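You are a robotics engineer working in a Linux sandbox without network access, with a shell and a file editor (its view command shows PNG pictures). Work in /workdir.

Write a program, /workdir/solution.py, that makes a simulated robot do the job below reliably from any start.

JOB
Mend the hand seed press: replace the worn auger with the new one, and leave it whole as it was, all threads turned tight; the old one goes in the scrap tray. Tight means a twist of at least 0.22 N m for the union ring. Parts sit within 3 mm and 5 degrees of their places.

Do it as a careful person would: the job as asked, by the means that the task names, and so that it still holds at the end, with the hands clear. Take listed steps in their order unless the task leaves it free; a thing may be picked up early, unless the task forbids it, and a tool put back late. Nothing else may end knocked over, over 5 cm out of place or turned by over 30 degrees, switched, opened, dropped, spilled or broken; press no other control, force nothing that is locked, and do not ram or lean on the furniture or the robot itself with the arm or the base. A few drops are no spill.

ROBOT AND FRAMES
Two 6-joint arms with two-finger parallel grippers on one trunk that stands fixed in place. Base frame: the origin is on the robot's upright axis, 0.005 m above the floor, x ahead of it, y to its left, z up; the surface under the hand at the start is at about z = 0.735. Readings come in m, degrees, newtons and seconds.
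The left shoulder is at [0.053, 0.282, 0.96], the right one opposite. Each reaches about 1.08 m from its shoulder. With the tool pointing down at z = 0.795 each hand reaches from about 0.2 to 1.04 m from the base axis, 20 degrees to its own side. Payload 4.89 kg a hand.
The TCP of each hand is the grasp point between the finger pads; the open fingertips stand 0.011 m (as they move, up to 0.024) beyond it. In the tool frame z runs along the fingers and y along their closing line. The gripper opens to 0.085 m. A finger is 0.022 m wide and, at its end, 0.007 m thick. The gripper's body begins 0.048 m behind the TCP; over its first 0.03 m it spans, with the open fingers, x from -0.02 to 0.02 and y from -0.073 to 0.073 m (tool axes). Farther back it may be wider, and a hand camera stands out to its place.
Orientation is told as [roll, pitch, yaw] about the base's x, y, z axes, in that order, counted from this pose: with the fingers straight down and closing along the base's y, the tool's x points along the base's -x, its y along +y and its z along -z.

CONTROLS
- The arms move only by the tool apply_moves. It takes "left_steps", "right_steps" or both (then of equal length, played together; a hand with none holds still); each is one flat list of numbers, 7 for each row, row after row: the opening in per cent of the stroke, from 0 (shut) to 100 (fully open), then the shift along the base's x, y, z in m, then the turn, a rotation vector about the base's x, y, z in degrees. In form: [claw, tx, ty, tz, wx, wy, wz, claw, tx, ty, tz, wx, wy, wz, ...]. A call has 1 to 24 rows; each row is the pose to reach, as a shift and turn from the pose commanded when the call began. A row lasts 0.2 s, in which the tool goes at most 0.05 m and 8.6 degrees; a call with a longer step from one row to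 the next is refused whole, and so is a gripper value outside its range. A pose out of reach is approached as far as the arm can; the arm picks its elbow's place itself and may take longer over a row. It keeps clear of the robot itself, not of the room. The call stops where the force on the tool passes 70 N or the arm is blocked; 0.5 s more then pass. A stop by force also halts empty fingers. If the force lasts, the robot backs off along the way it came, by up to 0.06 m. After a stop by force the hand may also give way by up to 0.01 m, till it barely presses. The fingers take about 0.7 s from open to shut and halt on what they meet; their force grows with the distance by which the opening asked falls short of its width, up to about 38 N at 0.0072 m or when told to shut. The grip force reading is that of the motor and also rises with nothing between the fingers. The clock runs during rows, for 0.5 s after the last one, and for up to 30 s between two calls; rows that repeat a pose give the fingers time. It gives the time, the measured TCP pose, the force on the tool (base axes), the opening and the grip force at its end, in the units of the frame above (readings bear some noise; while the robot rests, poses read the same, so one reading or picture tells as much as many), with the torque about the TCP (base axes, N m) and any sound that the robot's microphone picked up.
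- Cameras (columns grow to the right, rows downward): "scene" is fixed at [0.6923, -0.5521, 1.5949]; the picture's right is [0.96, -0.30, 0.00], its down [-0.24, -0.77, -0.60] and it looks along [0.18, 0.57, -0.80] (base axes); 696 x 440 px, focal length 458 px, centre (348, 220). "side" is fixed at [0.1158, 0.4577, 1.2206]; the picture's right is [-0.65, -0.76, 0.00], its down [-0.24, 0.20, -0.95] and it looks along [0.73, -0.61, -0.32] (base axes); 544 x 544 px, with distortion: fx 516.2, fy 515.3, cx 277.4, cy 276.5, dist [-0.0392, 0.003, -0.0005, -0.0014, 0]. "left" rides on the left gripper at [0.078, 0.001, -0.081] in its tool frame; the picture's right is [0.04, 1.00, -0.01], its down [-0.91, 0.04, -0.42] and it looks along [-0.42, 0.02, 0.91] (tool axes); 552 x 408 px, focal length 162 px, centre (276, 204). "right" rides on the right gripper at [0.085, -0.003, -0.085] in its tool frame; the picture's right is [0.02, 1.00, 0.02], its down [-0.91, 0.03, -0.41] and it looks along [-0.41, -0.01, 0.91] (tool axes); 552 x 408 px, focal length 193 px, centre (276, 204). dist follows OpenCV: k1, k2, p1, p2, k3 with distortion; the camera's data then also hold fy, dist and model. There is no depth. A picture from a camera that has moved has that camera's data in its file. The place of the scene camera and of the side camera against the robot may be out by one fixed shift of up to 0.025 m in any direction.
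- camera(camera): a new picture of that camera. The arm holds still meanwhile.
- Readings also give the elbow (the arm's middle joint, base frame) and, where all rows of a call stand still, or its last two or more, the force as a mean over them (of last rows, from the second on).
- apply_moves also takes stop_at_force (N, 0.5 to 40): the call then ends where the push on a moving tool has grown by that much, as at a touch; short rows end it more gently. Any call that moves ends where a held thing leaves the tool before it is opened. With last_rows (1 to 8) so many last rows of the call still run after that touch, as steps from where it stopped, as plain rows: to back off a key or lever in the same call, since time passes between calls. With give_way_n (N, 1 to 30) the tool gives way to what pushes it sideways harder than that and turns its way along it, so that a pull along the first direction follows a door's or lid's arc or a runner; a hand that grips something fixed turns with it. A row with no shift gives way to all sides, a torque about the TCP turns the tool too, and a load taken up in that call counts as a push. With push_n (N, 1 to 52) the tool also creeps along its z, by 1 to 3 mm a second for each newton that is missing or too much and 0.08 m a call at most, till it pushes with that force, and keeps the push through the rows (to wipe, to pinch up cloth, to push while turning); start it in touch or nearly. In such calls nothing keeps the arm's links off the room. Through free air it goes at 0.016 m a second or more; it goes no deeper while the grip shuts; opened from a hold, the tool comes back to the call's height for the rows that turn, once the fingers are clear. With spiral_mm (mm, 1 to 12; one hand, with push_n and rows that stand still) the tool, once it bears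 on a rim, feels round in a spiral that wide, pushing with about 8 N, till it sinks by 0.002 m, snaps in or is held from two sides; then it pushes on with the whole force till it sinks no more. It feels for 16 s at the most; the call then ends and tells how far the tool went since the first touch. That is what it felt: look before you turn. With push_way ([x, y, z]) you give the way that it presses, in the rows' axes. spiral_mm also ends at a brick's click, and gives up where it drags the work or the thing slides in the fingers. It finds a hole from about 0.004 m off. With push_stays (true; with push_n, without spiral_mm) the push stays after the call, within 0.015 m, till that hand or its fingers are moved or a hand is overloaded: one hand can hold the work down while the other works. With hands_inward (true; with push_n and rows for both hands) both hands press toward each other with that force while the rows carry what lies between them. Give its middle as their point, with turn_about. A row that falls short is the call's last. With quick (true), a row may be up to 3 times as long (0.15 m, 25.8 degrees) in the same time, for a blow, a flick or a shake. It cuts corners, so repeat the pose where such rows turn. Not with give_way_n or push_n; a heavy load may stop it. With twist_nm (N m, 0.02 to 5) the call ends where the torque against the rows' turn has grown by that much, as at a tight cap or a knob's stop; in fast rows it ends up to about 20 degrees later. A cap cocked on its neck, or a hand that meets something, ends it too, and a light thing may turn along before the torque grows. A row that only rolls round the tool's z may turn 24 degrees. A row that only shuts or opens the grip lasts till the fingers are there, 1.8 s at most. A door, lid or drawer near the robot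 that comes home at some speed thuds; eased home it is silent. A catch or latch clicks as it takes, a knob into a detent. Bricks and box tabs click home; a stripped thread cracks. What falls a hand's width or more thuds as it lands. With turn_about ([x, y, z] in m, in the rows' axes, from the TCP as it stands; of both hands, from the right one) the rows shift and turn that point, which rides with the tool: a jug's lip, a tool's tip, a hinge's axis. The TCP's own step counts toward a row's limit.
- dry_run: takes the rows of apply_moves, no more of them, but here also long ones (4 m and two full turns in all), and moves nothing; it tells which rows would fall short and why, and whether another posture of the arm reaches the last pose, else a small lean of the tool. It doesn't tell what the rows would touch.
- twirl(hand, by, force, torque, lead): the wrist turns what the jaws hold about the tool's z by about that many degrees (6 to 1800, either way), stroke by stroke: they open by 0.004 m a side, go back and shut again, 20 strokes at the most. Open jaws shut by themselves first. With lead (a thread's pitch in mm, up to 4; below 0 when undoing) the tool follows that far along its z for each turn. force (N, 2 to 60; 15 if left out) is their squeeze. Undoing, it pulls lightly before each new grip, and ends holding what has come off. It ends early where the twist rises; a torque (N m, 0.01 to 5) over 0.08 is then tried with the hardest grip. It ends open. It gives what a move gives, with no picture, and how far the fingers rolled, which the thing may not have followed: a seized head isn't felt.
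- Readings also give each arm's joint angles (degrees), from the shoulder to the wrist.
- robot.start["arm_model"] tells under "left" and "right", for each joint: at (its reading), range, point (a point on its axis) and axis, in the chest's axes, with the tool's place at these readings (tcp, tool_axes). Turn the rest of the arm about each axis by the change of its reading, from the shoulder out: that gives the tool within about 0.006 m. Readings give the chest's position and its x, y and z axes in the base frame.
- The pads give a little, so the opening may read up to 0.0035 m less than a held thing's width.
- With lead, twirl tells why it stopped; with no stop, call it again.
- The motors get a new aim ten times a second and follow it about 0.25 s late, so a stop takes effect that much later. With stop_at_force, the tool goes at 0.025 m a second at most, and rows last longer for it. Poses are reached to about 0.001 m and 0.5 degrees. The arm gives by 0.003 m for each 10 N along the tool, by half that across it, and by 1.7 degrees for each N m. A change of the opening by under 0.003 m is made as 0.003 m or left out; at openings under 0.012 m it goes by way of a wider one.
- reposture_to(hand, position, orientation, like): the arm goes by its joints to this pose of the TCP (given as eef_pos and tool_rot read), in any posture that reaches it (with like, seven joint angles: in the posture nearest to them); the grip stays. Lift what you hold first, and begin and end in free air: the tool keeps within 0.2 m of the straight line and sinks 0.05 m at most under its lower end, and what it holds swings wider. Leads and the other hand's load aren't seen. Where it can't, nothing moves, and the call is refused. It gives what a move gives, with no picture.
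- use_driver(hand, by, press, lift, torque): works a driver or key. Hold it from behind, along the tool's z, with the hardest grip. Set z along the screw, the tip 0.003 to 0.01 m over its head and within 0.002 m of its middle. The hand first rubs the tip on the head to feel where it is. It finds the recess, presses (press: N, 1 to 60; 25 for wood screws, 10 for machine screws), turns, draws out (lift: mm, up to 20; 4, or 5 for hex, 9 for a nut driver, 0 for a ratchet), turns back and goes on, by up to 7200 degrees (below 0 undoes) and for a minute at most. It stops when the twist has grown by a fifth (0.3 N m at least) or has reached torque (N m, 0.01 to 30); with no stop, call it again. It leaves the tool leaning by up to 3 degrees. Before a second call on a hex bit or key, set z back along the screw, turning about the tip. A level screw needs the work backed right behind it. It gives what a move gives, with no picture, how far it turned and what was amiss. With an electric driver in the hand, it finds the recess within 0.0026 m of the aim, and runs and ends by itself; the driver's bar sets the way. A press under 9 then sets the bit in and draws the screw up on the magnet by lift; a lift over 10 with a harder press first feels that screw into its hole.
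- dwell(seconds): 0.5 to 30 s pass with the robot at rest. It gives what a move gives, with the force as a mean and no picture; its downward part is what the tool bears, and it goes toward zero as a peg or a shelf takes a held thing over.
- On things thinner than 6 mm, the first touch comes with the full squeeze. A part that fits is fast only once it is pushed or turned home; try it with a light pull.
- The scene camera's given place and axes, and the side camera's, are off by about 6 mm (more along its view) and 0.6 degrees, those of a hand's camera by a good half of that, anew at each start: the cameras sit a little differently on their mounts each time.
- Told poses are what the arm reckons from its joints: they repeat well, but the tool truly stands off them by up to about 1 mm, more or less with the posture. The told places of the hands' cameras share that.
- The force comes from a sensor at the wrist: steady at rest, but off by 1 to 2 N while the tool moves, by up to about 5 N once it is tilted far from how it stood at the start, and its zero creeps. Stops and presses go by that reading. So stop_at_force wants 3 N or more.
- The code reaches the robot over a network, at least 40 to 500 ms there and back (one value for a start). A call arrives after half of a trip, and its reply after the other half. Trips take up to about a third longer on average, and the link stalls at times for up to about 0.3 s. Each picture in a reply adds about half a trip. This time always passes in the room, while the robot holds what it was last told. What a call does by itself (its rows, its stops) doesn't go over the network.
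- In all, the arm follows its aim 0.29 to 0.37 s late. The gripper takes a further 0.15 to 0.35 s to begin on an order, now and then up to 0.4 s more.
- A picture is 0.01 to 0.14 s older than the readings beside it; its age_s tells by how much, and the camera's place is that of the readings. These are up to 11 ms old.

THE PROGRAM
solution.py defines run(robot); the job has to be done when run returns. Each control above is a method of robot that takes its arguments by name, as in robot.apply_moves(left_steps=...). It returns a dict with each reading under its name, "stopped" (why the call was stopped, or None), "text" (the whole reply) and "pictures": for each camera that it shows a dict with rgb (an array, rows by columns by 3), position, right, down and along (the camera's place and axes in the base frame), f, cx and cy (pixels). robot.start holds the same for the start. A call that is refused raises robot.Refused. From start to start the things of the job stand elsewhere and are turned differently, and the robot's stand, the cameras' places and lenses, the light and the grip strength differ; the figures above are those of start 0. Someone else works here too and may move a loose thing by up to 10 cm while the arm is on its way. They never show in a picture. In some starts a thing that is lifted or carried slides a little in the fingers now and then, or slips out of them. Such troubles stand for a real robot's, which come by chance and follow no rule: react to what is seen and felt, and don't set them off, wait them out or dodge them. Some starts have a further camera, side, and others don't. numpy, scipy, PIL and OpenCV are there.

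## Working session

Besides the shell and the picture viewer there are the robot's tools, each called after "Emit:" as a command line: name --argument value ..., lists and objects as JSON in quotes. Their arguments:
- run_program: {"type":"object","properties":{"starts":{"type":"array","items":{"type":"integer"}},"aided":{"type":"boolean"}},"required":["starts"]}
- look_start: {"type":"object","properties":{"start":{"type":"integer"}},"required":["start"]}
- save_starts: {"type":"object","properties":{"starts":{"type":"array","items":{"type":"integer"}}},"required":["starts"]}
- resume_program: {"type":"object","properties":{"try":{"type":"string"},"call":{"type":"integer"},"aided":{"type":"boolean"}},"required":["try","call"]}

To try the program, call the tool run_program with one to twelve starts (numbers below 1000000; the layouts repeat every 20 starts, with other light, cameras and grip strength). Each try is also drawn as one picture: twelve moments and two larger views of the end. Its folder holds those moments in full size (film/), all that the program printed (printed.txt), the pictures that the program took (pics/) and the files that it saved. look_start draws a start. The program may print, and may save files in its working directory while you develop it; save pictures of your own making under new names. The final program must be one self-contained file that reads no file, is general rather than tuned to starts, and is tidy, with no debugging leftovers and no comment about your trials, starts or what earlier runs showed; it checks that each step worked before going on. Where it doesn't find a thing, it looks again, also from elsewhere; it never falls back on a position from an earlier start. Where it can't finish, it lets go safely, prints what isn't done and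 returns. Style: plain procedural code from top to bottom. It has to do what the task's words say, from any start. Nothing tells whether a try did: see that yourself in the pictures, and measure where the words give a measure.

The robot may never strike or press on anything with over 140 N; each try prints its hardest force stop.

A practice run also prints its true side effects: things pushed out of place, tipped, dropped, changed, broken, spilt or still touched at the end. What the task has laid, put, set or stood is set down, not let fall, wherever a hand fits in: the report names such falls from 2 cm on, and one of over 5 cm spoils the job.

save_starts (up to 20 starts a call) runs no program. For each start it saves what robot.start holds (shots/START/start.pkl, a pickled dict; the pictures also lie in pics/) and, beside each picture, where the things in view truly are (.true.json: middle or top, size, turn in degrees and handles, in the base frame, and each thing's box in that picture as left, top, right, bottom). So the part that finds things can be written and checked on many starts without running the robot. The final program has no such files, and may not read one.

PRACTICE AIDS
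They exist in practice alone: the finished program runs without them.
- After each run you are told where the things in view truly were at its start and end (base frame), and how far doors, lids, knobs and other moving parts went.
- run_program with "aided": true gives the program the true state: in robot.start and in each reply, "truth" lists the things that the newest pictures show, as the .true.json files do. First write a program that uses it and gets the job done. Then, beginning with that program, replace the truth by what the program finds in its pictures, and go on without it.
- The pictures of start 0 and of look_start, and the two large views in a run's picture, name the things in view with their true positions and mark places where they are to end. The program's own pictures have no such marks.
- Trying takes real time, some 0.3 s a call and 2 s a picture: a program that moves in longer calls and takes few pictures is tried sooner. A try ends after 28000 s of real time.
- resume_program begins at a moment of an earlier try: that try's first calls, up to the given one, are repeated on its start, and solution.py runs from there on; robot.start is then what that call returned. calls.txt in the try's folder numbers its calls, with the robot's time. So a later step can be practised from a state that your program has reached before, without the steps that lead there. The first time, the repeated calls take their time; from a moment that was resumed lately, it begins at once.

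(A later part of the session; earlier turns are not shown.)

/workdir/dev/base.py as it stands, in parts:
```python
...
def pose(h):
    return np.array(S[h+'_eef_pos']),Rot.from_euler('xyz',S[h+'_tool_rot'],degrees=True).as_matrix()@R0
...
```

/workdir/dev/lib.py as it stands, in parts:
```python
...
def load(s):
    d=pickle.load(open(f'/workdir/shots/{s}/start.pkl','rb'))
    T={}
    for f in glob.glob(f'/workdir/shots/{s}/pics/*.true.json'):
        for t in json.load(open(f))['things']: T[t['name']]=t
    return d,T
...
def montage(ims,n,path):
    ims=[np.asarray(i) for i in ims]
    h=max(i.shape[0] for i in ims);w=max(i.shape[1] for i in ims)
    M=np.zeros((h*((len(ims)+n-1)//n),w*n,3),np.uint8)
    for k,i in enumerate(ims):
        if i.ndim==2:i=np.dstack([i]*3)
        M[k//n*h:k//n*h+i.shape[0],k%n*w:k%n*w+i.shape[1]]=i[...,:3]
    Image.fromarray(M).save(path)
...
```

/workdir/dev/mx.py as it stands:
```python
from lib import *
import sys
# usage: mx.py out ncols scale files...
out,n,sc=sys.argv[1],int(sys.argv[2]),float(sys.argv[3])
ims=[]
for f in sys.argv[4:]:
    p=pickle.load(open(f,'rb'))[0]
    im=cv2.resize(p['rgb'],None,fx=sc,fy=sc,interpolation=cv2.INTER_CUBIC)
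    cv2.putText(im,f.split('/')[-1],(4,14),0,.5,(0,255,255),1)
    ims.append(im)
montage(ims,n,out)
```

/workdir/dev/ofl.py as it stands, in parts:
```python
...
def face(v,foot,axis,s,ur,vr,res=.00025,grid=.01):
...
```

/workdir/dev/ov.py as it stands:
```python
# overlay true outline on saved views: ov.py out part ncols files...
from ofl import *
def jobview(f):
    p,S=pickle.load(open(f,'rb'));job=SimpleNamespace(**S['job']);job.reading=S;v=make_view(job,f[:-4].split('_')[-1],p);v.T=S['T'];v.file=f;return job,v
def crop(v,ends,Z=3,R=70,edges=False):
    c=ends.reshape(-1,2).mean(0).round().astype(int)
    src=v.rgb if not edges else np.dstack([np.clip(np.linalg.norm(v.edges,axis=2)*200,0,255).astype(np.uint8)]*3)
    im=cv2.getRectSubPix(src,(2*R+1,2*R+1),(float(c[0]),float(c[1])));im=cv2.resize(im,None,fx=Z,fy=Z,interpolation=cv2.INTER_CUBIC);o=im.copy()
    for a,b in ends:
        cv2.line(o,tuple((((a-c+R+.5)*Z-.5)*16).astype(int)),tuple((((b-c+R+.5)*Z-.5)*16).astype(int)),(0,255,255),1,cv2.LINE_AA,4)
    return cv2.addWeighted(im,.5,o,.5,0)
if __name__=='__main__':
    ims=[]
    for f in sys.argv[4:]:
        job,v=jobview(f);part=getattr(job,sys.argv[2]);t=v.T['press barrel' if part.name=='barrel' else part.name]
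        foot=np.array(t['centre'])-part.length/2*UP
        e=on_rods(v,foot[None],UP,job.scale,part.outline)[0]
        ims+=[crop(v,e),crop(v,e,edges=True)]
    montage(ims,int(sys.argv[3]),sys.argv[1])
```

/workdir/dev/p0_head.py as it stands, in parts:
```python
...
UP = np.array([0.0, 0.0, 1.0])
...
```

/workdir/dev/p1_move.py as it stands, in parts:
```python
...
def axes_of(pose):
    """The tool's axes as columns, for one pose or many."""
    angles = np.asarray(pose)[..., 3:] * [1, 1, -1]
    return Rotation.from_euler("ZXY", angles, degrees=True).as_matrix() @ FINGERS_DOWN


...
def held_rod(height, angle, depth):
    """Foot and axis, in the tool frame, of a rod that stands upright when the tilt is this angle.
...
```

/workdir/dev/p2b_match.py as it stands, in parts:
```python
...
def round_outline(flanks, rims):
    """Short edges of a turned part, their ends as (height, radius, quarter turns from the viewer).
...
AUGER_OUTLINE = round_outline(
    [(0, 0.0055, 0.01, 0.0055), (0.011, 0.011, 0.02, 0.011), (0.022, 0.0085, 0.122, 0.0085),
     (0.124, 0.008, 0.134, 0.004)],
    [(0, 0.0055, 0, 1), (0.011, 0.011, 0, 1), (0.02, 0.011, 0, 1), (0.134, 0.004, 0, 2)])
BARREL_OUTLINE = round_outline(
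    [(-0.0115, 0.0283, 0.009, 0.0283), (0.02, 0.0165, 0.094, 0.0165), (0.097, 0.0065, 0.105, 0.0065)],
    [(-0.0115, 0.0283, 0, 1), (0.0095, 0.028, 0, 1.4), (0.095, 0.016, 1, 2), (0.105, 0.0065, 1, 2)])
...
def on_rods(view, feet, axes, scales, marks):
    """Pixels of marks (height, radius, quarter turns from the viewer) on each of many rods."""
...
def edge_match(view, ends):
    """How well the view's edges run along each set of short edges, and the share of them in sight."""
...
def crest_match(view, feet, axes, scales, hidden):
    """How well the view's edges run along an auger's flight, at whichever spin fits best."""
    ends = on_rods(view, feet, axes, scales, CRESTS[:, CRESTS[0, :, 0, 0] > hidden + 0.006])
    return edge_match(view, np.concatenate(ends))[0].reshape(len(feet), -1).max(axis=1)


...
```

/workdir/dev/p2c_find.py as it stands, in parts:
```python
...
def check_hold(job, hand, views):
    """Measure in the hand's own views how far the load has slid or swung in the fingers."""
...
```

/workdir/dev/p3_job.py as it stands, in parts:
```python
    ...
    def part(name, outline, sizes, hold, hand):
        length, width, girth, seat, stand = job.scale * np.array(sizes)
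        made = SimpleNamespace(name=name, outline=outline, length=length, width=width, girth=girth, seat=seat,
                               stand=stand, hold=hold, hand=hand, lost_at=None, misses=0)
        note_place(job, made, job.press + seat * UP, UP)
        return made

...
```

```bash
cd /workdir/dev && R=../runs/018_start2 && python mx.py /tmp/a.png 3 0.9 $R/x024* $R/x026* $R/x027* $R/x039* $R/x041* $R/x019*; cat ofl.py lib.py d_err.py
```

```text
import sys,glob,pickle,time,re
from lib import montage
import numpy as np
np.set_printoptions(precision=3,suppress=True,linewidth=200)
for f in ['p0_head.py','p1_move.py']+sorted(glob.glob('/workdir/dev/p2*.py')): exec(open(f if f[0]=='/' else '/workdir/dev/'+f).read())
def blank(): return SimpleNamespace(reading={},mount={h:np.zeros(6) for h in SIDE},bench=.735,obstacles={},scale=1.)
def getview(job,f):
    p,S=pickle.load(open(f,'rb'));job.reading=S;v=make_view(job,f[:-4].split('_')[-1],p);v.T=S['T'];v.file=f;return v
def tru(T):
    s=T['new auger']['size'][2]/.134;c=np.array(T['union ring']['centre']);c[2]=T['press barrel']['foot_top_z'][0]-.073*s
    return c,s
RUNS=sorted(glob.glob('/workdir/runs/01[123]_*'))
def calibrated(run):
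    job=blank();job.mount,job.bench=pickle.load(open(run+'/cal.pkl','rb'));return job
def face(v,foot,axis,s,ur,vr,res=.00025,grid=.01):
    side=unit(np.cross(axis,v.origin-foot));us=np.arange(*ur,res);vs=np.arange(vr[1],vr[0],-res)
    im=cv2.remap(v.rgb,project(v,foot+s*(us[None,:,None]*side+vs[:,None,None]*axis)).astype(np.float32),None,cv2.INTER_CUBIC)
    o=im.copy()
    for g in np.arange(np.ceil(ur[0]/grid),ur[1]/grid): x=int(round((g*grid-ur[0])/res));cv2.line(o,(x,0),(x,9999),(0,255,255),1)
    for g in np.arange(np.ceil(vr[0]/grid),vr[1]/grid):
        y=int(round((vr[1]-g*grid)/res));cv2.line(o,(0,y),(9999,y),(0,255,255),1)
        for i in(im,o):cv2.putText(i,'%d'%round(g*grid*1000),(0,y+3),0,.35,(255,255,255))
    return cv2.addWeighted(im,.75,o,.25,0)
import pickle,json,glob,numpy as np,cv2
from PIL import Image
def load(s):
    d=pickle.load(open(f'/workdir/shots/{s}/start.pkl','rb'))
    T={}
    for f in glob.glob(f'/workdir/shots/{s}/pics/*.true.json'):
        for t in json.load(open(f))['things']: T[t['name']]=t
    return d,T
def proj(p,X):
    X=np.asarray(X,float)-np.asarray(p['position'])
    z=X@np.asarray(p['along']);x=X@np.asarray(p['right'])/z;y=X@np.asarray(p['down'])/z
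    if 'dist' in p:
        k1,k2,p1,p2,k3=p['dist'];r2=x*x+y*y;g=1+k1*r2+k2*r2**2+k3*r2**3
        x,y=x*g+2*p1*x*y+p2*(r2+2*x*x),y*g+p1*(r2+2*y*y)+2*p2*x*y
    return np.stack([p['f']*x+p['cx'],p.get('fy',p['f'])*y+p['cy']],-1)
def montage(ims,n,path):
    ims=[np.asarray(i) for i in ims]
    h=max(i.shape[0] for i in ims);w=max(i.shape[1] for i in ims)
    M=np.zeros((h*((len(ims)+n-1)//n),w*n,3),np.uint8)
    for k,i in enumerate(ims):
        if i.ndim==2:i=np.dstack([i]*3)
        M[k//n*h:k//n*h+i.shape[0],k%n*w:k%n*w+i.shape[1]]=i[...,:3]
    Image.fromarray(M).save(path)
def crop(p,X,half,size):
    uv=proj(p,X);z=(np.asarray(X)-p['position'])@p['along'];r=half*p['f']/z
    return Image.fromarray(p['rgb']).transform((size,size),Image.EXTENT,(uv[0]-r,uv[1]-r,uv[0]+r,uv[1]+r),Image.BICUBIC)
def plane(p,O,U,V,ur,vr,res,grid=None):
    us=np.arange(ur[0],ur[1],res);vs=np.arange(vr[1],vr[0],-res)
    X=np.asarray(O)+us[None,:,None]*np.asarray(U,float)+vs[:,None,None]*np.asarray(V,float)
    uv=(proj(p,X)-0.5).astype(np.float32)
    im=cv2.remap(p['rgb'],uv[...,0],uv[...,1],cv2.INTER_CUBIC)
    if grid:
        o=im.copy()
        for g in np.arange(np.ceil(ur[0]/grid),ur[1]/grid):
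            x=int(round((g*grid-ur[0])/res));cv2.line(o,(x,0),(x,9999),(0,255,255),1)
        for g in np.arange(np.ceil(vr[0]/grid),vr[1]/grid):
            y=int(round((vr[1]-g*grid)/res));cv2.line(o,(0,y),(9999,y),(0,255,255),1)
        im=cv2.addWeighted(im,.75,o,.25,0)
        for g in np.arange(np.ceil(ur[0]/grid),ur[1]/grid):
            x=int(round((g*grid-ur[0])/res));cv2.putText(im,'%d'%round(g*grid*1000),(x-8,10),0,.35,(255,255,255))
        for g in np.arange(np.ceil(vr[0]/grid),vr[1]/grid):
            y=int(round((vr[1]-g*grid)/res));cv2.putText(im,'%d'%round(g*grid*1000),(0,y+3),0,.35,(255,255,255))
    return im
def facing(p,O,ur,vr,res,grid=None):
    d=np.asarray(O)-p['position'];d[2]=0;d/=np.linalg.norm(d)
    return plane(p,O,[d[1],-d[0],0],[0,0,1],ur,vr,res,grid)
def X(run,n):
    return pickle.load(open(glob.glob(f'/workdir/runs/{run:03d}_*/x{n:03d}_*')[0],'rb'))

# ---- dev: compare perception with truth
def _wrap(name,after):
    f=globals()[name]
    def g(*a,**k):
        DEV.scores=[]
        try: r=f(*a,**k)
        except Trouble: print('#',name,'FAILED',np.round(DEV.scores,2));raise
        try: msg=after(r,*a,**k)
        except KeyError: msg=()
        print('#',name,np.round(DEV.scores,2),*msg);return r
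    globals()[name]=g
_bm=best_match
def best_match(*a,**k):
    r=_bm(*a,**k);DEV.scores.append(r[1]);return r
def mm(v): return np.round(np.asarray(v)*1000,1)
def TT(part): return DEV.T['press barrel' if part.name=='barrel' else part.name]
def _part(r,job,part,*a,**k): return part.name,mm(middle_of(part)-TT(part)['centre']),'tilt %.1f/%s'%(np.degrees(np.arccos(part.axis[2])),TT(part)['tilt'])
def _hold(r,job,hand,views):
    l=job.load[hand];f,u=held_rod(*l.hold);p=measured(job,hand);e=p[:3]+axes_of(p)@(f+u*l.part.length/2)-(TT(l.part)['centre'] if DEV.T else 0)
    return l.part.name,'hold',np.round((l.hold-l.part.hold)*[1000,1,1000],1),'err',mm([e@heading(p[3]),e@heading(p[3]+90),e[2]]),DEV.T and TT(l.part)['tilt']
_wrap('find_press',lambda r,job,v:(mm(job.press[:2]-DEV.T['union ring']['centre'][:2]),'s %.3f'%(job.scale-DEV.T['new auger']['size'][2]/.134),'z',mm(job.bench+.004-DEV.T['scrap']['top'][2])))
_wrap('find_leaflet',lambda r,job,v:(job.leaflet,))
_wrap('find_tray',lambda r,job,*a:(r,)+((mm(job.tray.centre-DEV.T['scrap']['top']),round(job.tray.yaw-DEV.T['scrap']['yaw'],1)) if r else ()))
_wrap('spot_part',_part);_wrap('refine_part',_part);_wrap('check_hold',_hold)
_wrap('read_slots',lambda r,*a:(mm(r[0]),round(r[1],1),round((r[1]-DEV.T['press barrel']['yaw'])%30-15,1),DEV.T['press barrel']['yaw']-DEV.__dict__.setdefault('yaw0',DEV.T['press barrel']['yaw'])))
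_wrap('ring_rise',lambda r,*a:(mm(r),))
_wrap('lower_onto_press',lambda r,job,hand,*a:(r,mm(foot_height(job,hand)-job.load[hand].part.seat)))
_wrap('wind_up_ring',lambda r,job,*a:(r,round(job.undone)))
_wrap('free_sweep',lambda r,job,hand,f:(hand,np.round(r)))
```

View /tmp/a.png

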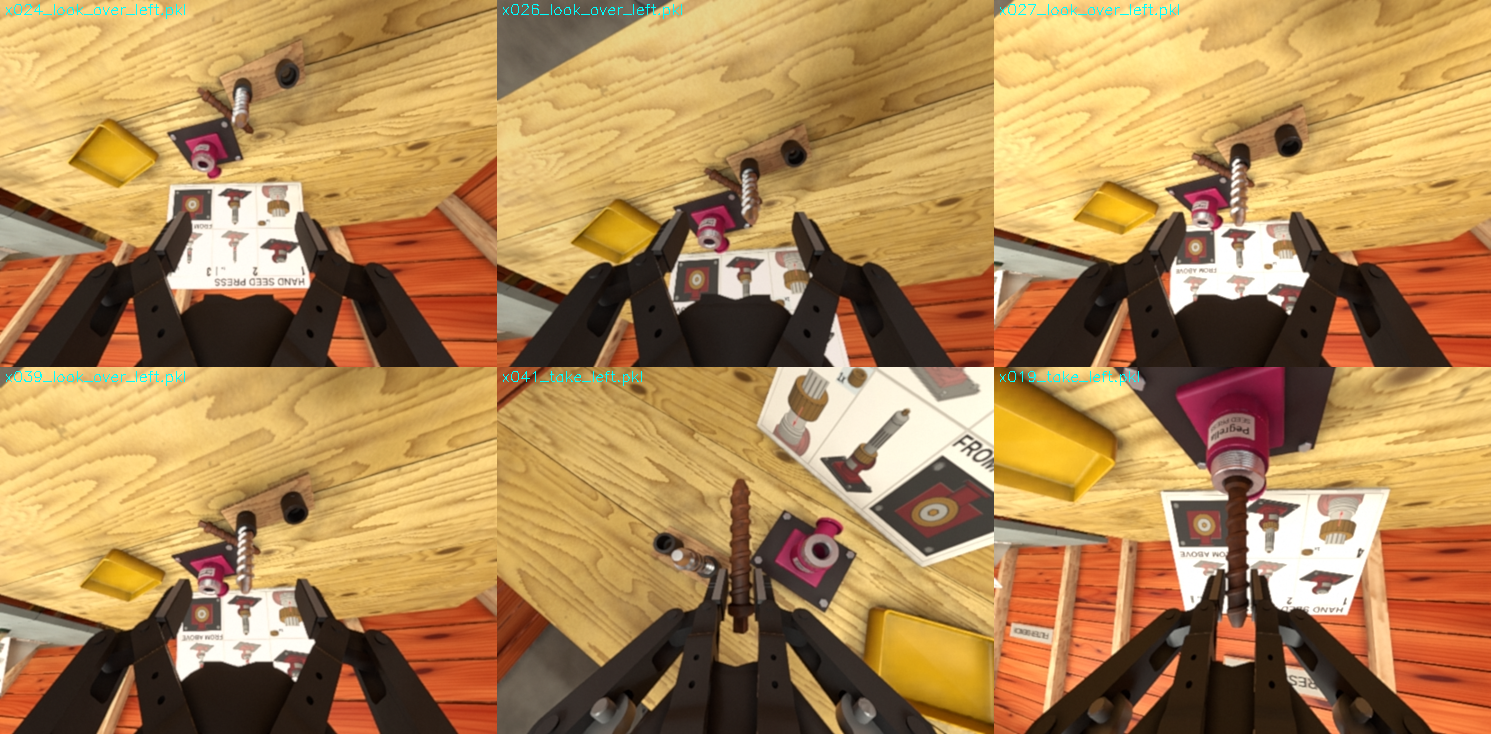

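```bash
cd /workdir && grep -n -v "^[0-9]" runs/018_start4/log.txt | cut -c1-170 | sed -n '9,32p'; echo; grep -n -v "^[0-9]" runs/018_start6/log.txt | cut -c1-200 | sed -n '18,40p'
```

```text
117:   INHAND first 265.6 press barrel [-1.4 -0.   3. ] tilt 0 yaw -89.0 tool [ 0.7529  0.0442  0.9518 14.7     0.     50.1   ] gap 0.0315
120:# check_hold [0.38] barrel hold [0.1 0.  0.3] err [0.2 0.5 1. ] 0
129:# refine_part [0.55] worn auger [-0.1  0.4  0.7] tilt 0.2/0
134:# refine_part [0.42] worn auger [-0.1  0.4  0.7] tilt 0.2/0
135:Trouble: the worn auger has been moved
145:# spot_part [0.6  0.45] worn auger [0.3 0.2 0.7] tilt 0.0/0
152:# refine_part [0.55] worn auger [0.4 0.2 0.7] tilt 0.3/0
157:# refine_part [0.44] worn auger [0.8 0.4 0.7] tilt 0.1/0
161:   INHAND first 340.6 worn auger [10.3 -0.6 18.5] tilt 0 yaw -89.0 tool [  0.7476   0.0488   0.9291 -19.9903  -0.3459  54.8015] gap 0.0221
164:# check_hold [0.32] worn auger hold [ 0.1 -0.1  0.5] err [-0.1  0.4  0.1] 0
166:DROP ('worn auger', 'travel', 8)
168:   INHAND CHANGED 348.0 worn auger [ 27.1 -31.3 195.8] tilt 90 yaw -137.0 tool [ 0.6685 -0.0257  0.9454 17.9656 -0.197   9.9001] gap 0.0281
170:Trouble: the worn auger slipped out of the fingers
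177:# refine_part [0.08] worn auger [70.8 99.4 72.7] tilt 0.1/90
184:# spot_part [0.3  0.51] worn auger [ 1.5 -0.6 -0.4] tilt 91.5/90
191:# refine_part [0.28] worn auger [ 1.3 -0.4 -0.5] tilt 90.2/90
198:# refine_part [0.27] worn auger [ 1.8 -0.8 -1.5] tilt 90.3/90
199:Trouble: the worn auger is out of reach
208:# spot_part [0.26 0.46] worn auger [-0.3  0.4  0.1] tilt 90.2/90
215:# refine_part [0.27] worn auger [ 1.2 -0.6 -0.3] tilt 90.3/90
216:Trouble: the worn auger is out of reach
225:# refine_part [0.28] worn auger [ 1.7 -0.6 -1.1] tilt 90.2/90
230:Trouble: the worn auger has something in its way
239:# spot_part [0.26 0.55] worn auger [ 1.5 -0.5  0.2] tilt 90.0/90

153:# refine_part [0.34] new auger [-0.3 -2.3  0.5] tilt 0.4/0
158:# refine_part [0.38] new auger [-0.2 -1.4  0.5] tilt 0.8/0
162:   INHAND first 302.3 new auger [13.3  0.2 16.7] tilt 0 yaw 111.0 tool [  0.9221   0.0034   0.8509 -19.8339  -0.4527  49.7021] gap 0.0201
163:DROP ('new auger', 'take', 4)
165:   INHAND CHANGED 304.4 new auger [27.1  3.6 29.2] tilt 0 yaw 105.0 tool [  0.9224   0.0035   0.8516 -19.8339  -0.4527  49.7021] gap 0.0261
167:   INHAND CHANGED 305.9 new auger [27.2  0.5 29.2] tilt 1 yaw 104.0 tool [  0.9225   0.0034   0.8516 -19.8339  -0.4527  49.7021] gap 0.0195
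170:# check_hold [0.46] new auger hold [10.   0.2  0.1] err [-0.9  0.3 10.1] 1
171:# free_sweep [] left [-80.  30.]
176:# check_hold [0.43] new auger hold [10.   0.2  0.1] err [-0.8  0.7 10.3] 1
179:# lower_onto_press [] True 19.5
184:   INHAND CHANGED 331.3 new auger [28.8  0.8 26.9] tilt 0 yaw 91.0 tool [  0.7902  -0.056    0.8613 -16.1775  -0.0632  50.8   ] gap 0.0201
187:   INHAND CHANGED 335.9 new auger [26.1  0.4 28.5] tilt 1 yaw 91.0 tool [ 0.7881 -0.0588  0.8603 15.4769  0.0639 50.3   ] gap 0.0201
192:Trouble: the new auger's tang has not dropped into its socket
202:# refine_part [0.33] new auger [-1.2 -2.2 10.8] tilt 0.1/0
207:# refine_part [0.36] new auger [-0.7 -1.9 10.8] tilt 0.3/0
211:   INHAND first 376.5 new auger [30.1  0.3 30.1] tilt 0 yaw 85.0 tool [  0.7898  -0.0557   0.9384 -24.9285  -0.1944  49.6004] gap 0.0201
214:# check_hold [0.35] new auger hold [20.6 -0.1  0.1] err [ 0.4 -0.7  1.5] 0
215:# free_sweep [] left [-80.  30.]
220:# check_hold [0.43] new auger hold [20.6 -0.1  0.1] err [ 0.9 -0.2  1.9] 0
224:# lower_onto_press [] True 11.8
238:# check_hold [0.35] barrel hold [ 0.  -0.1 -0.2] err [-0.   0.1  0.9] 0
242:# lower_onto_press [] True -0.1
245:# read_slots [] 0.0 10.3 1.3 -1.0
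```

```bash
cd /workdir/dev && ls ../runs/018_start6 | grep -E "take|hover" | tr '\n' ' '; ls ../runs/018_start4 | grep -E "grip" | tr '\n' ' '; cat > t14.py <<'E'
from ov import *
ims=[]
fs=[(f,'new') for f in sorted(glob.glob('../runs/018_start6/x*take_left.pkl'))[1:2]+sorted(glob.glob('../runs/018_start6/x*hover*left.pkl'))[:2]]+[(f,'worn') for f in sorted(glob.glob('../runs/018_start4/x*grip_left.pkl'))[:1]]
for f,pn in fs:
    job,v=jobview(f);part=getattr(job,pn);t=v.T[part.name]
    foot=np.array(t['centre'])-part.length/2*UP
    e=on_rods(v,foot[None],UP,job.scale,part.outline)[0]
    ims+=[crop(v,e,Z=2,R=110)[:,100:-100],crop(v,e,Z=2,R=110,edges=True)[:,100:-100]]
montage(ims,4,'/tmp/a.png')
E
python t14.py
```

```text
x014_take_right.pkl x019_take_left.pkl x026_take_left.pkl x027_hover_over_press_left.pkl x028_hover_over_press_left.pkl x033_take_left.pkl x034_hover_over_press_left.pkl x035_hover_over_press_left.pkl x036_hover_over_press_right.pkl x037_hover_over_press_right.pkl x013_grip_right.pkl x018_grip_left.pkl x025_grip_left.pkl 
```

View /tmp/a.png

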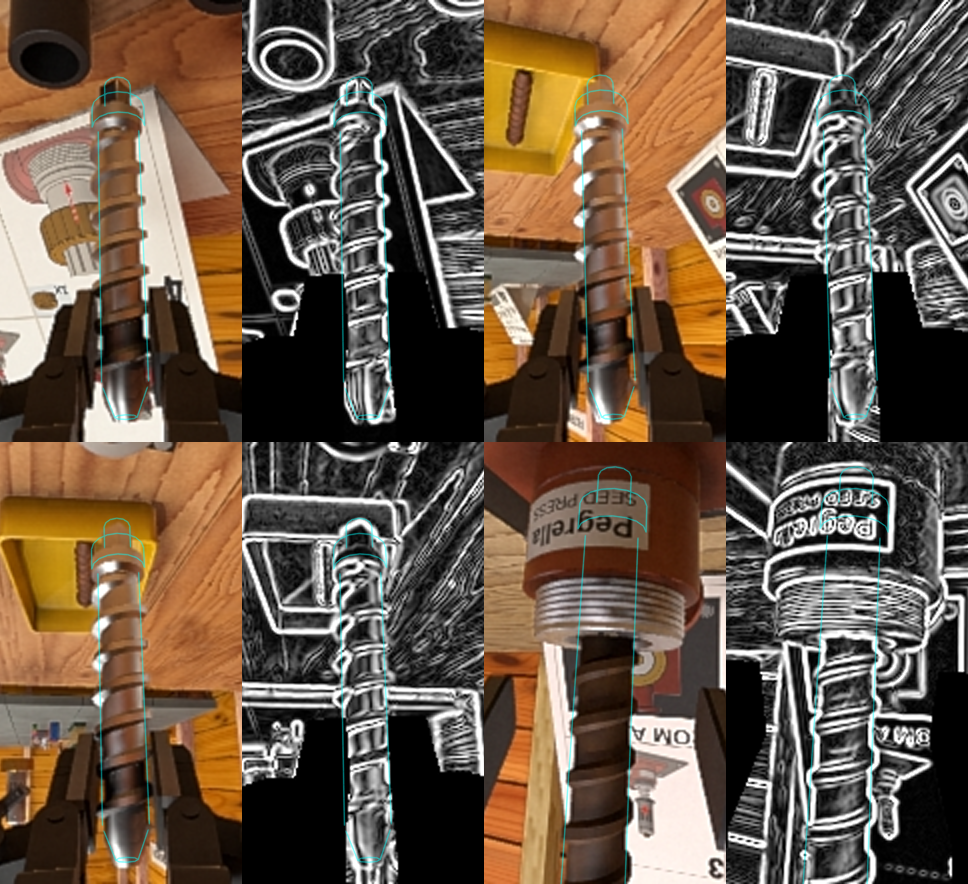

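```bash
cd /workdir/dev && cat > t15.py <<'E'
from ov import *
# score profile along the axis for held augers, by outline component
def ridges(v,blur,distance):
    width=max(.6,blur*v.f/distance);r=cv2.GaussianBlur(v.edges,(0,0),width)-cv2.GaussianBlur(v.edges,(0,0),3*width+2);v.ridges=np.dstack([r,v.clear])
ds=np.arange(-.024,.0241,.001)
comps={'tangflank':([(0,.0055,.01,.0055)],[]),'collarflank':([(.011,.011,.02,.011)],[]),'cone':([(.124,.008,.134,.004)],[]),'r0':([],[(0,.0055,0,1)]),'r11':([],[(.011,.011,0,1)]),'r20':([],[(.02,.011,0,1)]),'r20b':([],[(.02,.011,1,1.4)]),'r134':([],[(.134,.004,0,1)]),'r134b':([],[(.134,.004,1,2)]),'r124':([],[(.124,.008,0,1)])}
for pn in('new','worn'):
    P={k:[] for k in [*comps,'crest']}
    for f in sorted(glob.glob('../runs/01[5678]_*/x*_take_*.pkl')+glob.glob('../runs/01[5678]_*/x*hover*left.pkl')+glob.glob('../runs/01[5678]_*/x*remove_worn*left.pkl')):
        p,S=pickle.load(open(f,'rb'));l=S['job']['load'][f[:-4].split('_')[-1]]
        if not l or not l.part.name.startswith(pn):continue
        job,v=jobview(f);part=l.part;t=v.T[part.name];ridges(v,.0007,.13)
        axis=axes_of(v.pose)@held_rod(*l.hold)[1]
        foot=np.array(t['centre'])-part.length/2*axis;feet=foot+ds[:,None]*axis
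        for k,c in comps.items():P[k].append(edge_match(v,on_rods(v,feet,axis,job.scale,round_outline(*c)))[0])
        P['crest'].append(crest_match(v,feet,axis,job.scale,-1))
    print(pn,len(P['r0']));print(' '*12,' '.join('%3d'%round(d*1000) for d in ds[10:-10]))
    for k in P:print('%-12s'%k,' '.join('%3d'%round(100*x) for x in np.mean(P[k],0)[10:-10]))
E
OMP_NUM_THREADS=1 python t15.py; python - <<'E'
import os;os.chdir('/workdir/dev')
import sys;sys.path.insert(0,'.')
from ofl import *
print(len(AUGER_OUTLINE),len(BARREL_OUTLINE))
E
```

```text
new 47
             -14 -13 -12 -11 -10  -9  -8  -7  -6  -5  -4  -3  -2  -1   0   1   2   3   4   5   6   7   8   9  10  11  12  13  14
tangflank      0  -1  -1   0   2   3   5   9  12  15  20  24  27  28  27  24  22  19  14   9   2  -5  -8  -9 -13 -19 -21 -19 -17
collarflank   -1  -3  -3  -3  -4  -4  -4  -3   1   8  16  20  22  25  30  35  39  37  31  24  20  19  17  11   4   2   4   6   5
cone           3   3   4   3   3   2   2   3   3   3   5   7  10  14  17  18  14   9   4   0  -3  -3  -3  -3  -2  -2  -1   0   0
r0             0  -1  -2  -2   0   2   2   1   0  -1  -2  -1   7  19  28  28  21  14   8   4   2   0   0   5   9   9   3  -4  -4
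r11            0  -2  -2  -3  -3  -1   3   5   5   3   0  -4  -8  -9  -7  -1  11  21  20  10   2   4  18  34  30  10  -6  -5   2
r20            2  -1  -3  -6  -8  -7  -1  10  20  18  10   3   3  16  34  33  12  -5  -5   2   5   1  -4  -2   2   4   5   6   6
r20b          -5  -7 -10 -12 -12  -7   0   6   8   6   2   3  11  25  35  36  25  12   1  -4  -5  -6  -6  -3   0   2   1   2   5
r134          -3   0   2   1   0  -1  -3  -3  -1  -2  -3  -4  -2   3  11  13   6   0  -2  -2  -3  -2  -1  -1  -1   0   0   0   0
r134b          1  -3  -6  -2   1  -2  -6  -4  -2  -3  -4  -5  -7 -10 -11  -7   2   7   5   2   0  -1  -1   0   0   0   0   0   0
r124          -1  -3  -4  -1  -1   2   5   2   2   2   0  -3  -1   1  -1  -2   1   2   1  -2  -2  -1  -1   4   5   2   0  -1  -1
crest         21  22  22  22  21  23  21  23  21  24  22  23  23  22  24  21  23  22  22  21  22  21  21  21  20  21  19  21  18
worn 35
             -14 -13 -12 -11 -10  -9  -8  -7  -6  -5  -4  -3  -2  -1   0   1   2   3   4   5   6   7   8   9  10  11  12  13  14
tangflank      1   1   1  -1  -1   2   5   9  16  21  25  31  39  45  47  43  36  32  29  25  20  13   0  -9  -8  -7 -11 -10  -6
collarflank   -7 -10 -10  -9  -9 -12 -14 -14 -10  -4   6  17  25  30  37  49  56  53  40  28  22  17   6  -6 -12 -12  -9  -7  -8
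cone           6   5   3   1   5   5   5   8   9   9  11  14  19  23  25  26  22  15   9   5   2  -1  -2  -1  -2  -2  -1  -1  -1
r0             0   0   2   2   1  -1  -3  -2  -1  -2  -3  -1   7  24  43  48  34  16   4  -1  -2  -1   0   4  13  23  20   6  -7
r11           -4  -3  -4  -4  -3   4  12  12   4  -7 -15 -18 -19 -19 -16  -7  12  32  36  21   5  -4  -2   9  17   8  -5  -7 -10
r20           -4 -12 -17 -19 -19 -17 -10   8  28  36  25   8  -3  -4   7  19  11  -5  -7  -8 -14 -17 -15 -11  -6  -2  -1  -3  -4
r20b           1   0  -5 -14 -25 -31 -29 -17  -2  10  16  18  20  31  47  53  38  13  -3  -9 -10 -13 -15 -13  -4   5   7  -1 -12
r134          14  15   3   0   4   0  -5  -5  -2   0   2   4   8  18  19  13   5  -1  -3  -2  -2  -2  -2  -1   0   0  -1   0   0
r134b         -9  -1   7   9  11   8   3   5   7   4   1   0   1   0  -4  -8  -6   0   3   4   2   1   1   1   0   0  -1   0   0
r124           2  -1  -4  -5  -1   4  10  15  20  18  10   8   9   7   5   6   8   8   6   3   3   3   4   4   0  -2  -3  -2  -2
crest         13  13  13  13  13  13  13  13  13  14  14  14  14  13  14  13  14  13  13  14  13  13  12  12  12  12  11  12  11
88 102
```

```bash
cd /workdir/dev && cat > t16.py <<'E'
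from ov import *
ims=[]
for f,pn in [(sorted(glob.glob('../runs/018_start6/x*grip_left.pkl'))[1],'new'),(sorted(glob.glob('../runs/018_start5/x*grip_left.pkl'))[1],'new'),(sorted(glob.glob('../runs/018_start18/x*grip_left.pkl'))[1],'new'),('../runs/018_start6/x019_take_left.pkl','worn'),('../runs/018_start5/x019_take_left.pkl','worn'),('../runs/018_start18/x019_take_left.pkl','worn'),('../runs/018_start6/x026_take_left.pkl','new')]:
    job,v=jobview(f);part=getattr(job,pn);t=v.T[part.name]
    foot=np.array(t['centre'])-part.length/2*UP
    ims.append(face(v,foot,UP,job.scale,(-.018,.018),(-.008,.142),res=.0002))
montage(ims,7,'/tmp/a.png')
E
python t16.py
```

```text
(no output)
```

View /tmp/a.png

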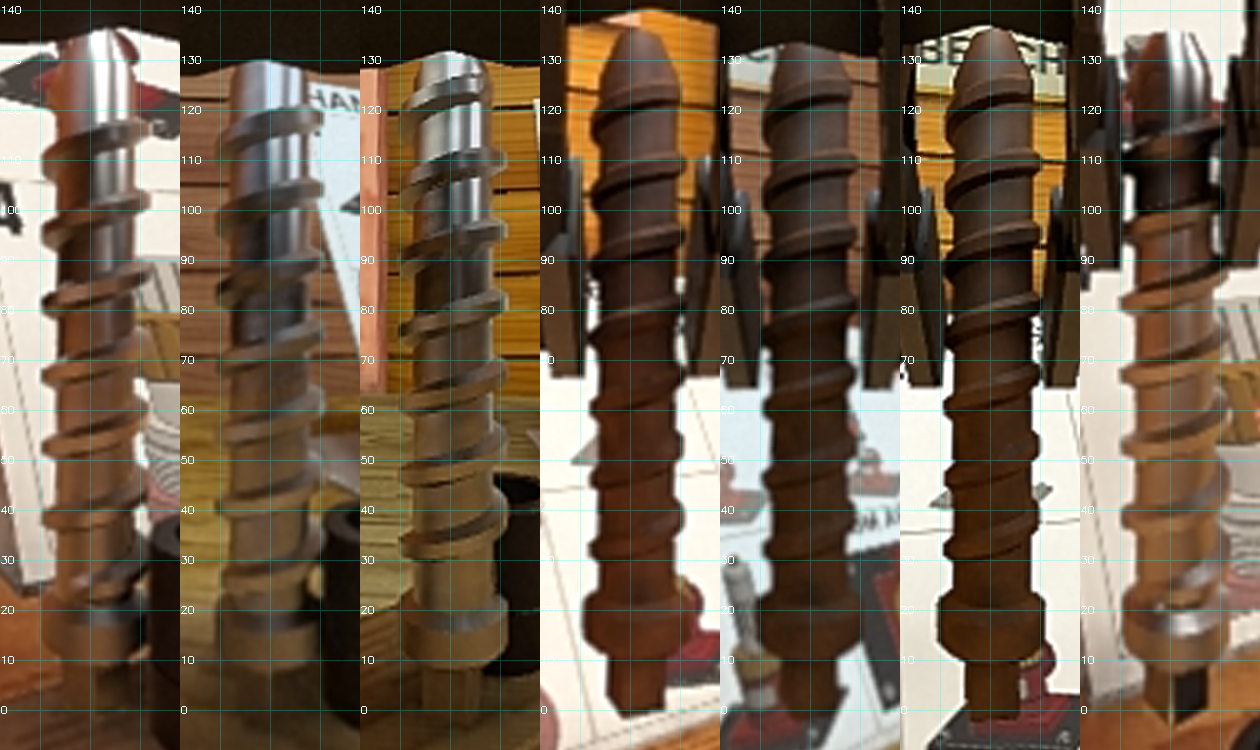

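```bash
cd /workdir/dev && cat > t17.py <<'E'
from ov import *
import ofl
OUT={'old':AUGER_OUTLINE,'new':round_outline([(0,.0055,.012,.0055),(.014,.0105,.021,.0105),(.023,.0085,.124,.0085),(.126,.008,.134,.004)],[(0,.0055,0,1),(.014,.0105,0,1),(.021,.0105,0,1.4),(.134,.004,0,1)]),
'new2':round_outline([(0,.0055,.012,.0055),(.014,.0105,.021,.0105),(.126,.008,.134,.004)]*2+[(.023,.0085,.124,.0085)],[(0,.0055,0,1),(.014,.0105,0,1),(.021,.0105,0,1.4),(.134,.004,0,1)])}
_bm=ofl.best_match;SC=[]
def bm(*a):
    r=_bm(*a);SC.append(r[1]);return r
ofl.best_match=bm
R={}
fs=sorted(glob.glob('../runs/01[5678]_*/x*_take_left.pkl'))
for f in fs[int(sys.argv[1])::2]:
    job,v=jobview(f);l=job.load['left'];part=l.part;t=v.T[part.name]
    if t['tilt']>10:continue
    ax=axes_of(v.pose);foot,axis=held_rod(*l.hold);e=(v.pose[:3]+ax@(foot+axis*part.length/2)-t['centre'])[2];h0=l.hold+[e,0,0]
    for k,o in OUT.items():
        part.outline=o;row=[]
        for s in(0,.009,.02,.035):
            l.hold=h0-[s,0,0];check_hold(job,'left',[v]);row+=[(l.hold-h0)[0]*1000]
            if s==0:s0=SC[-1]
        l.hold=np.array([part.length-h0[0],h0[1]-180,h0[2]])
        try:check_hold(job,'left',[v])
        except Trouble:pass
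        R.setdefault((part.name,k),[]).append(row+[s0,s0-SC[-1]])
for k,r in R.items():
    r=np.array(r);print(k,len(r),'mean',r.mean(0),'worst',abs(r[:,:4]).max(0),r[:,4:].min(0))
E
export OMP_NUM_THREADS=1; python t17.py 0 > /tmp/o0 & python t17.py 1 > /tmp/o1; wait; cat /tmp/o0 /tmp/o1
```

```text
Traceback (most recent call last):
  File "/workdir/dev/t17.py", line 12, in <module>
    job,v=jobview(f);l=job.load['left'];part=l.part;t=v.T[part.name]
                                             ^^^^^^
AttributeError: 'NoneType' object has no attribute 'part'
Traceback (most recent call last):
  File "/workdir/dev/t17.py", line 12, in <module>
    job,v=jobview(f);l=job.load['left'];part=l.part;t=v.T[part.name]
                                             ^^^^^^
AttributeError: 'NoneType' object has no attribute 'part'
```

```bash
cd /workdir/dev && sed -i "s/l=job.load\['left'\];part=l.part;t=v.T\[part.name\]/l=job.load['left']\n    if not l:continue\n    part=l.part;t=v.T[part.name]/" t17.py; export OMP_NUM_THREADS=1; python t17.py 0 > /tmp/o0 & python t17.py 1 > /tmp/o1; wait; cat /tmp/o0 /tmp/o1
```

```text
('new auger', 'old') 5 mean [ 0.    -1.639 -1.618 -0.935  0.427 -0.003] worst [0.    3.219 3.12  2.032] [ 0.372 -0.028]
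('new auger', 'new') 5 mean [0.    0.113 0.421 0.138 0.446 0.008] worst [0.    0.704 1.889 0.707] [ 0.373 -0.039]
('new auger', 'new2') 5 mean [ 0.    -0.226  0.107  0.107  0.45   0.011] worst [0.    1.602 0.648 1.849] [ 0.374 -0.026]
('worn auger', 'old') 2 mean [-2.208 -3.036 -3.055 -3.073  0.358  0.102] worst [4.415 4.402 4.46  4.436] [0.333 0.096]
('worn auger', 'new') 2 mean [ 0.    -0.652 -0.706 -0.73   0.432  0.18 ] worst [0.    0.692 0.739 0.732] [0.422 0.171]
('worn auger', 'new2') 2 mean [ 0.    -0.56  -0.615 -0.541  0.457  0.224] worst [0.    0.57  0.659 0.544] [0.449 0.214]
('worn auger', 'old') 6 mean [-0.612 -2.242 -2.267 -2.177  0.332  0.094] worst [3.673 3.947 3.987 3.88 ] [0.276 0.034]
('worn auger', 'new') 6 mean [ 0.    -0.74  -0.672 -0.695  0.419  0.17 ] worst [0.    1.301 1.196 1.255] [0.343 0.097]
('worn auger', 'new2') 6 mean [ 0.    -0.826 -0.812 -0.796  0.434  0.193] worst [0.    1.485 1.482 1.418] [0.313 0.071]
('new auger', 'old') 2 mean [-5.048 -5.538 -6.104 -6.113  0.464 -0.022] worst [10.096  9.    10.098 10.125] [ 0.462 -0.029]
('new auger', 'new') 2 mean [ 0.    -1.032 -1.048 -1.049  0.48  -0.027] worst [0.    1.818 1.845 1.835] [ 0.467 -0.033]
('new auger', 'new2') 2 mean [ 0.    -1.063 -1.033 -1.029  0.482 -0.021] worst [0.    1.865 1.831 1.802] [ 0.472 -0.026]
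```

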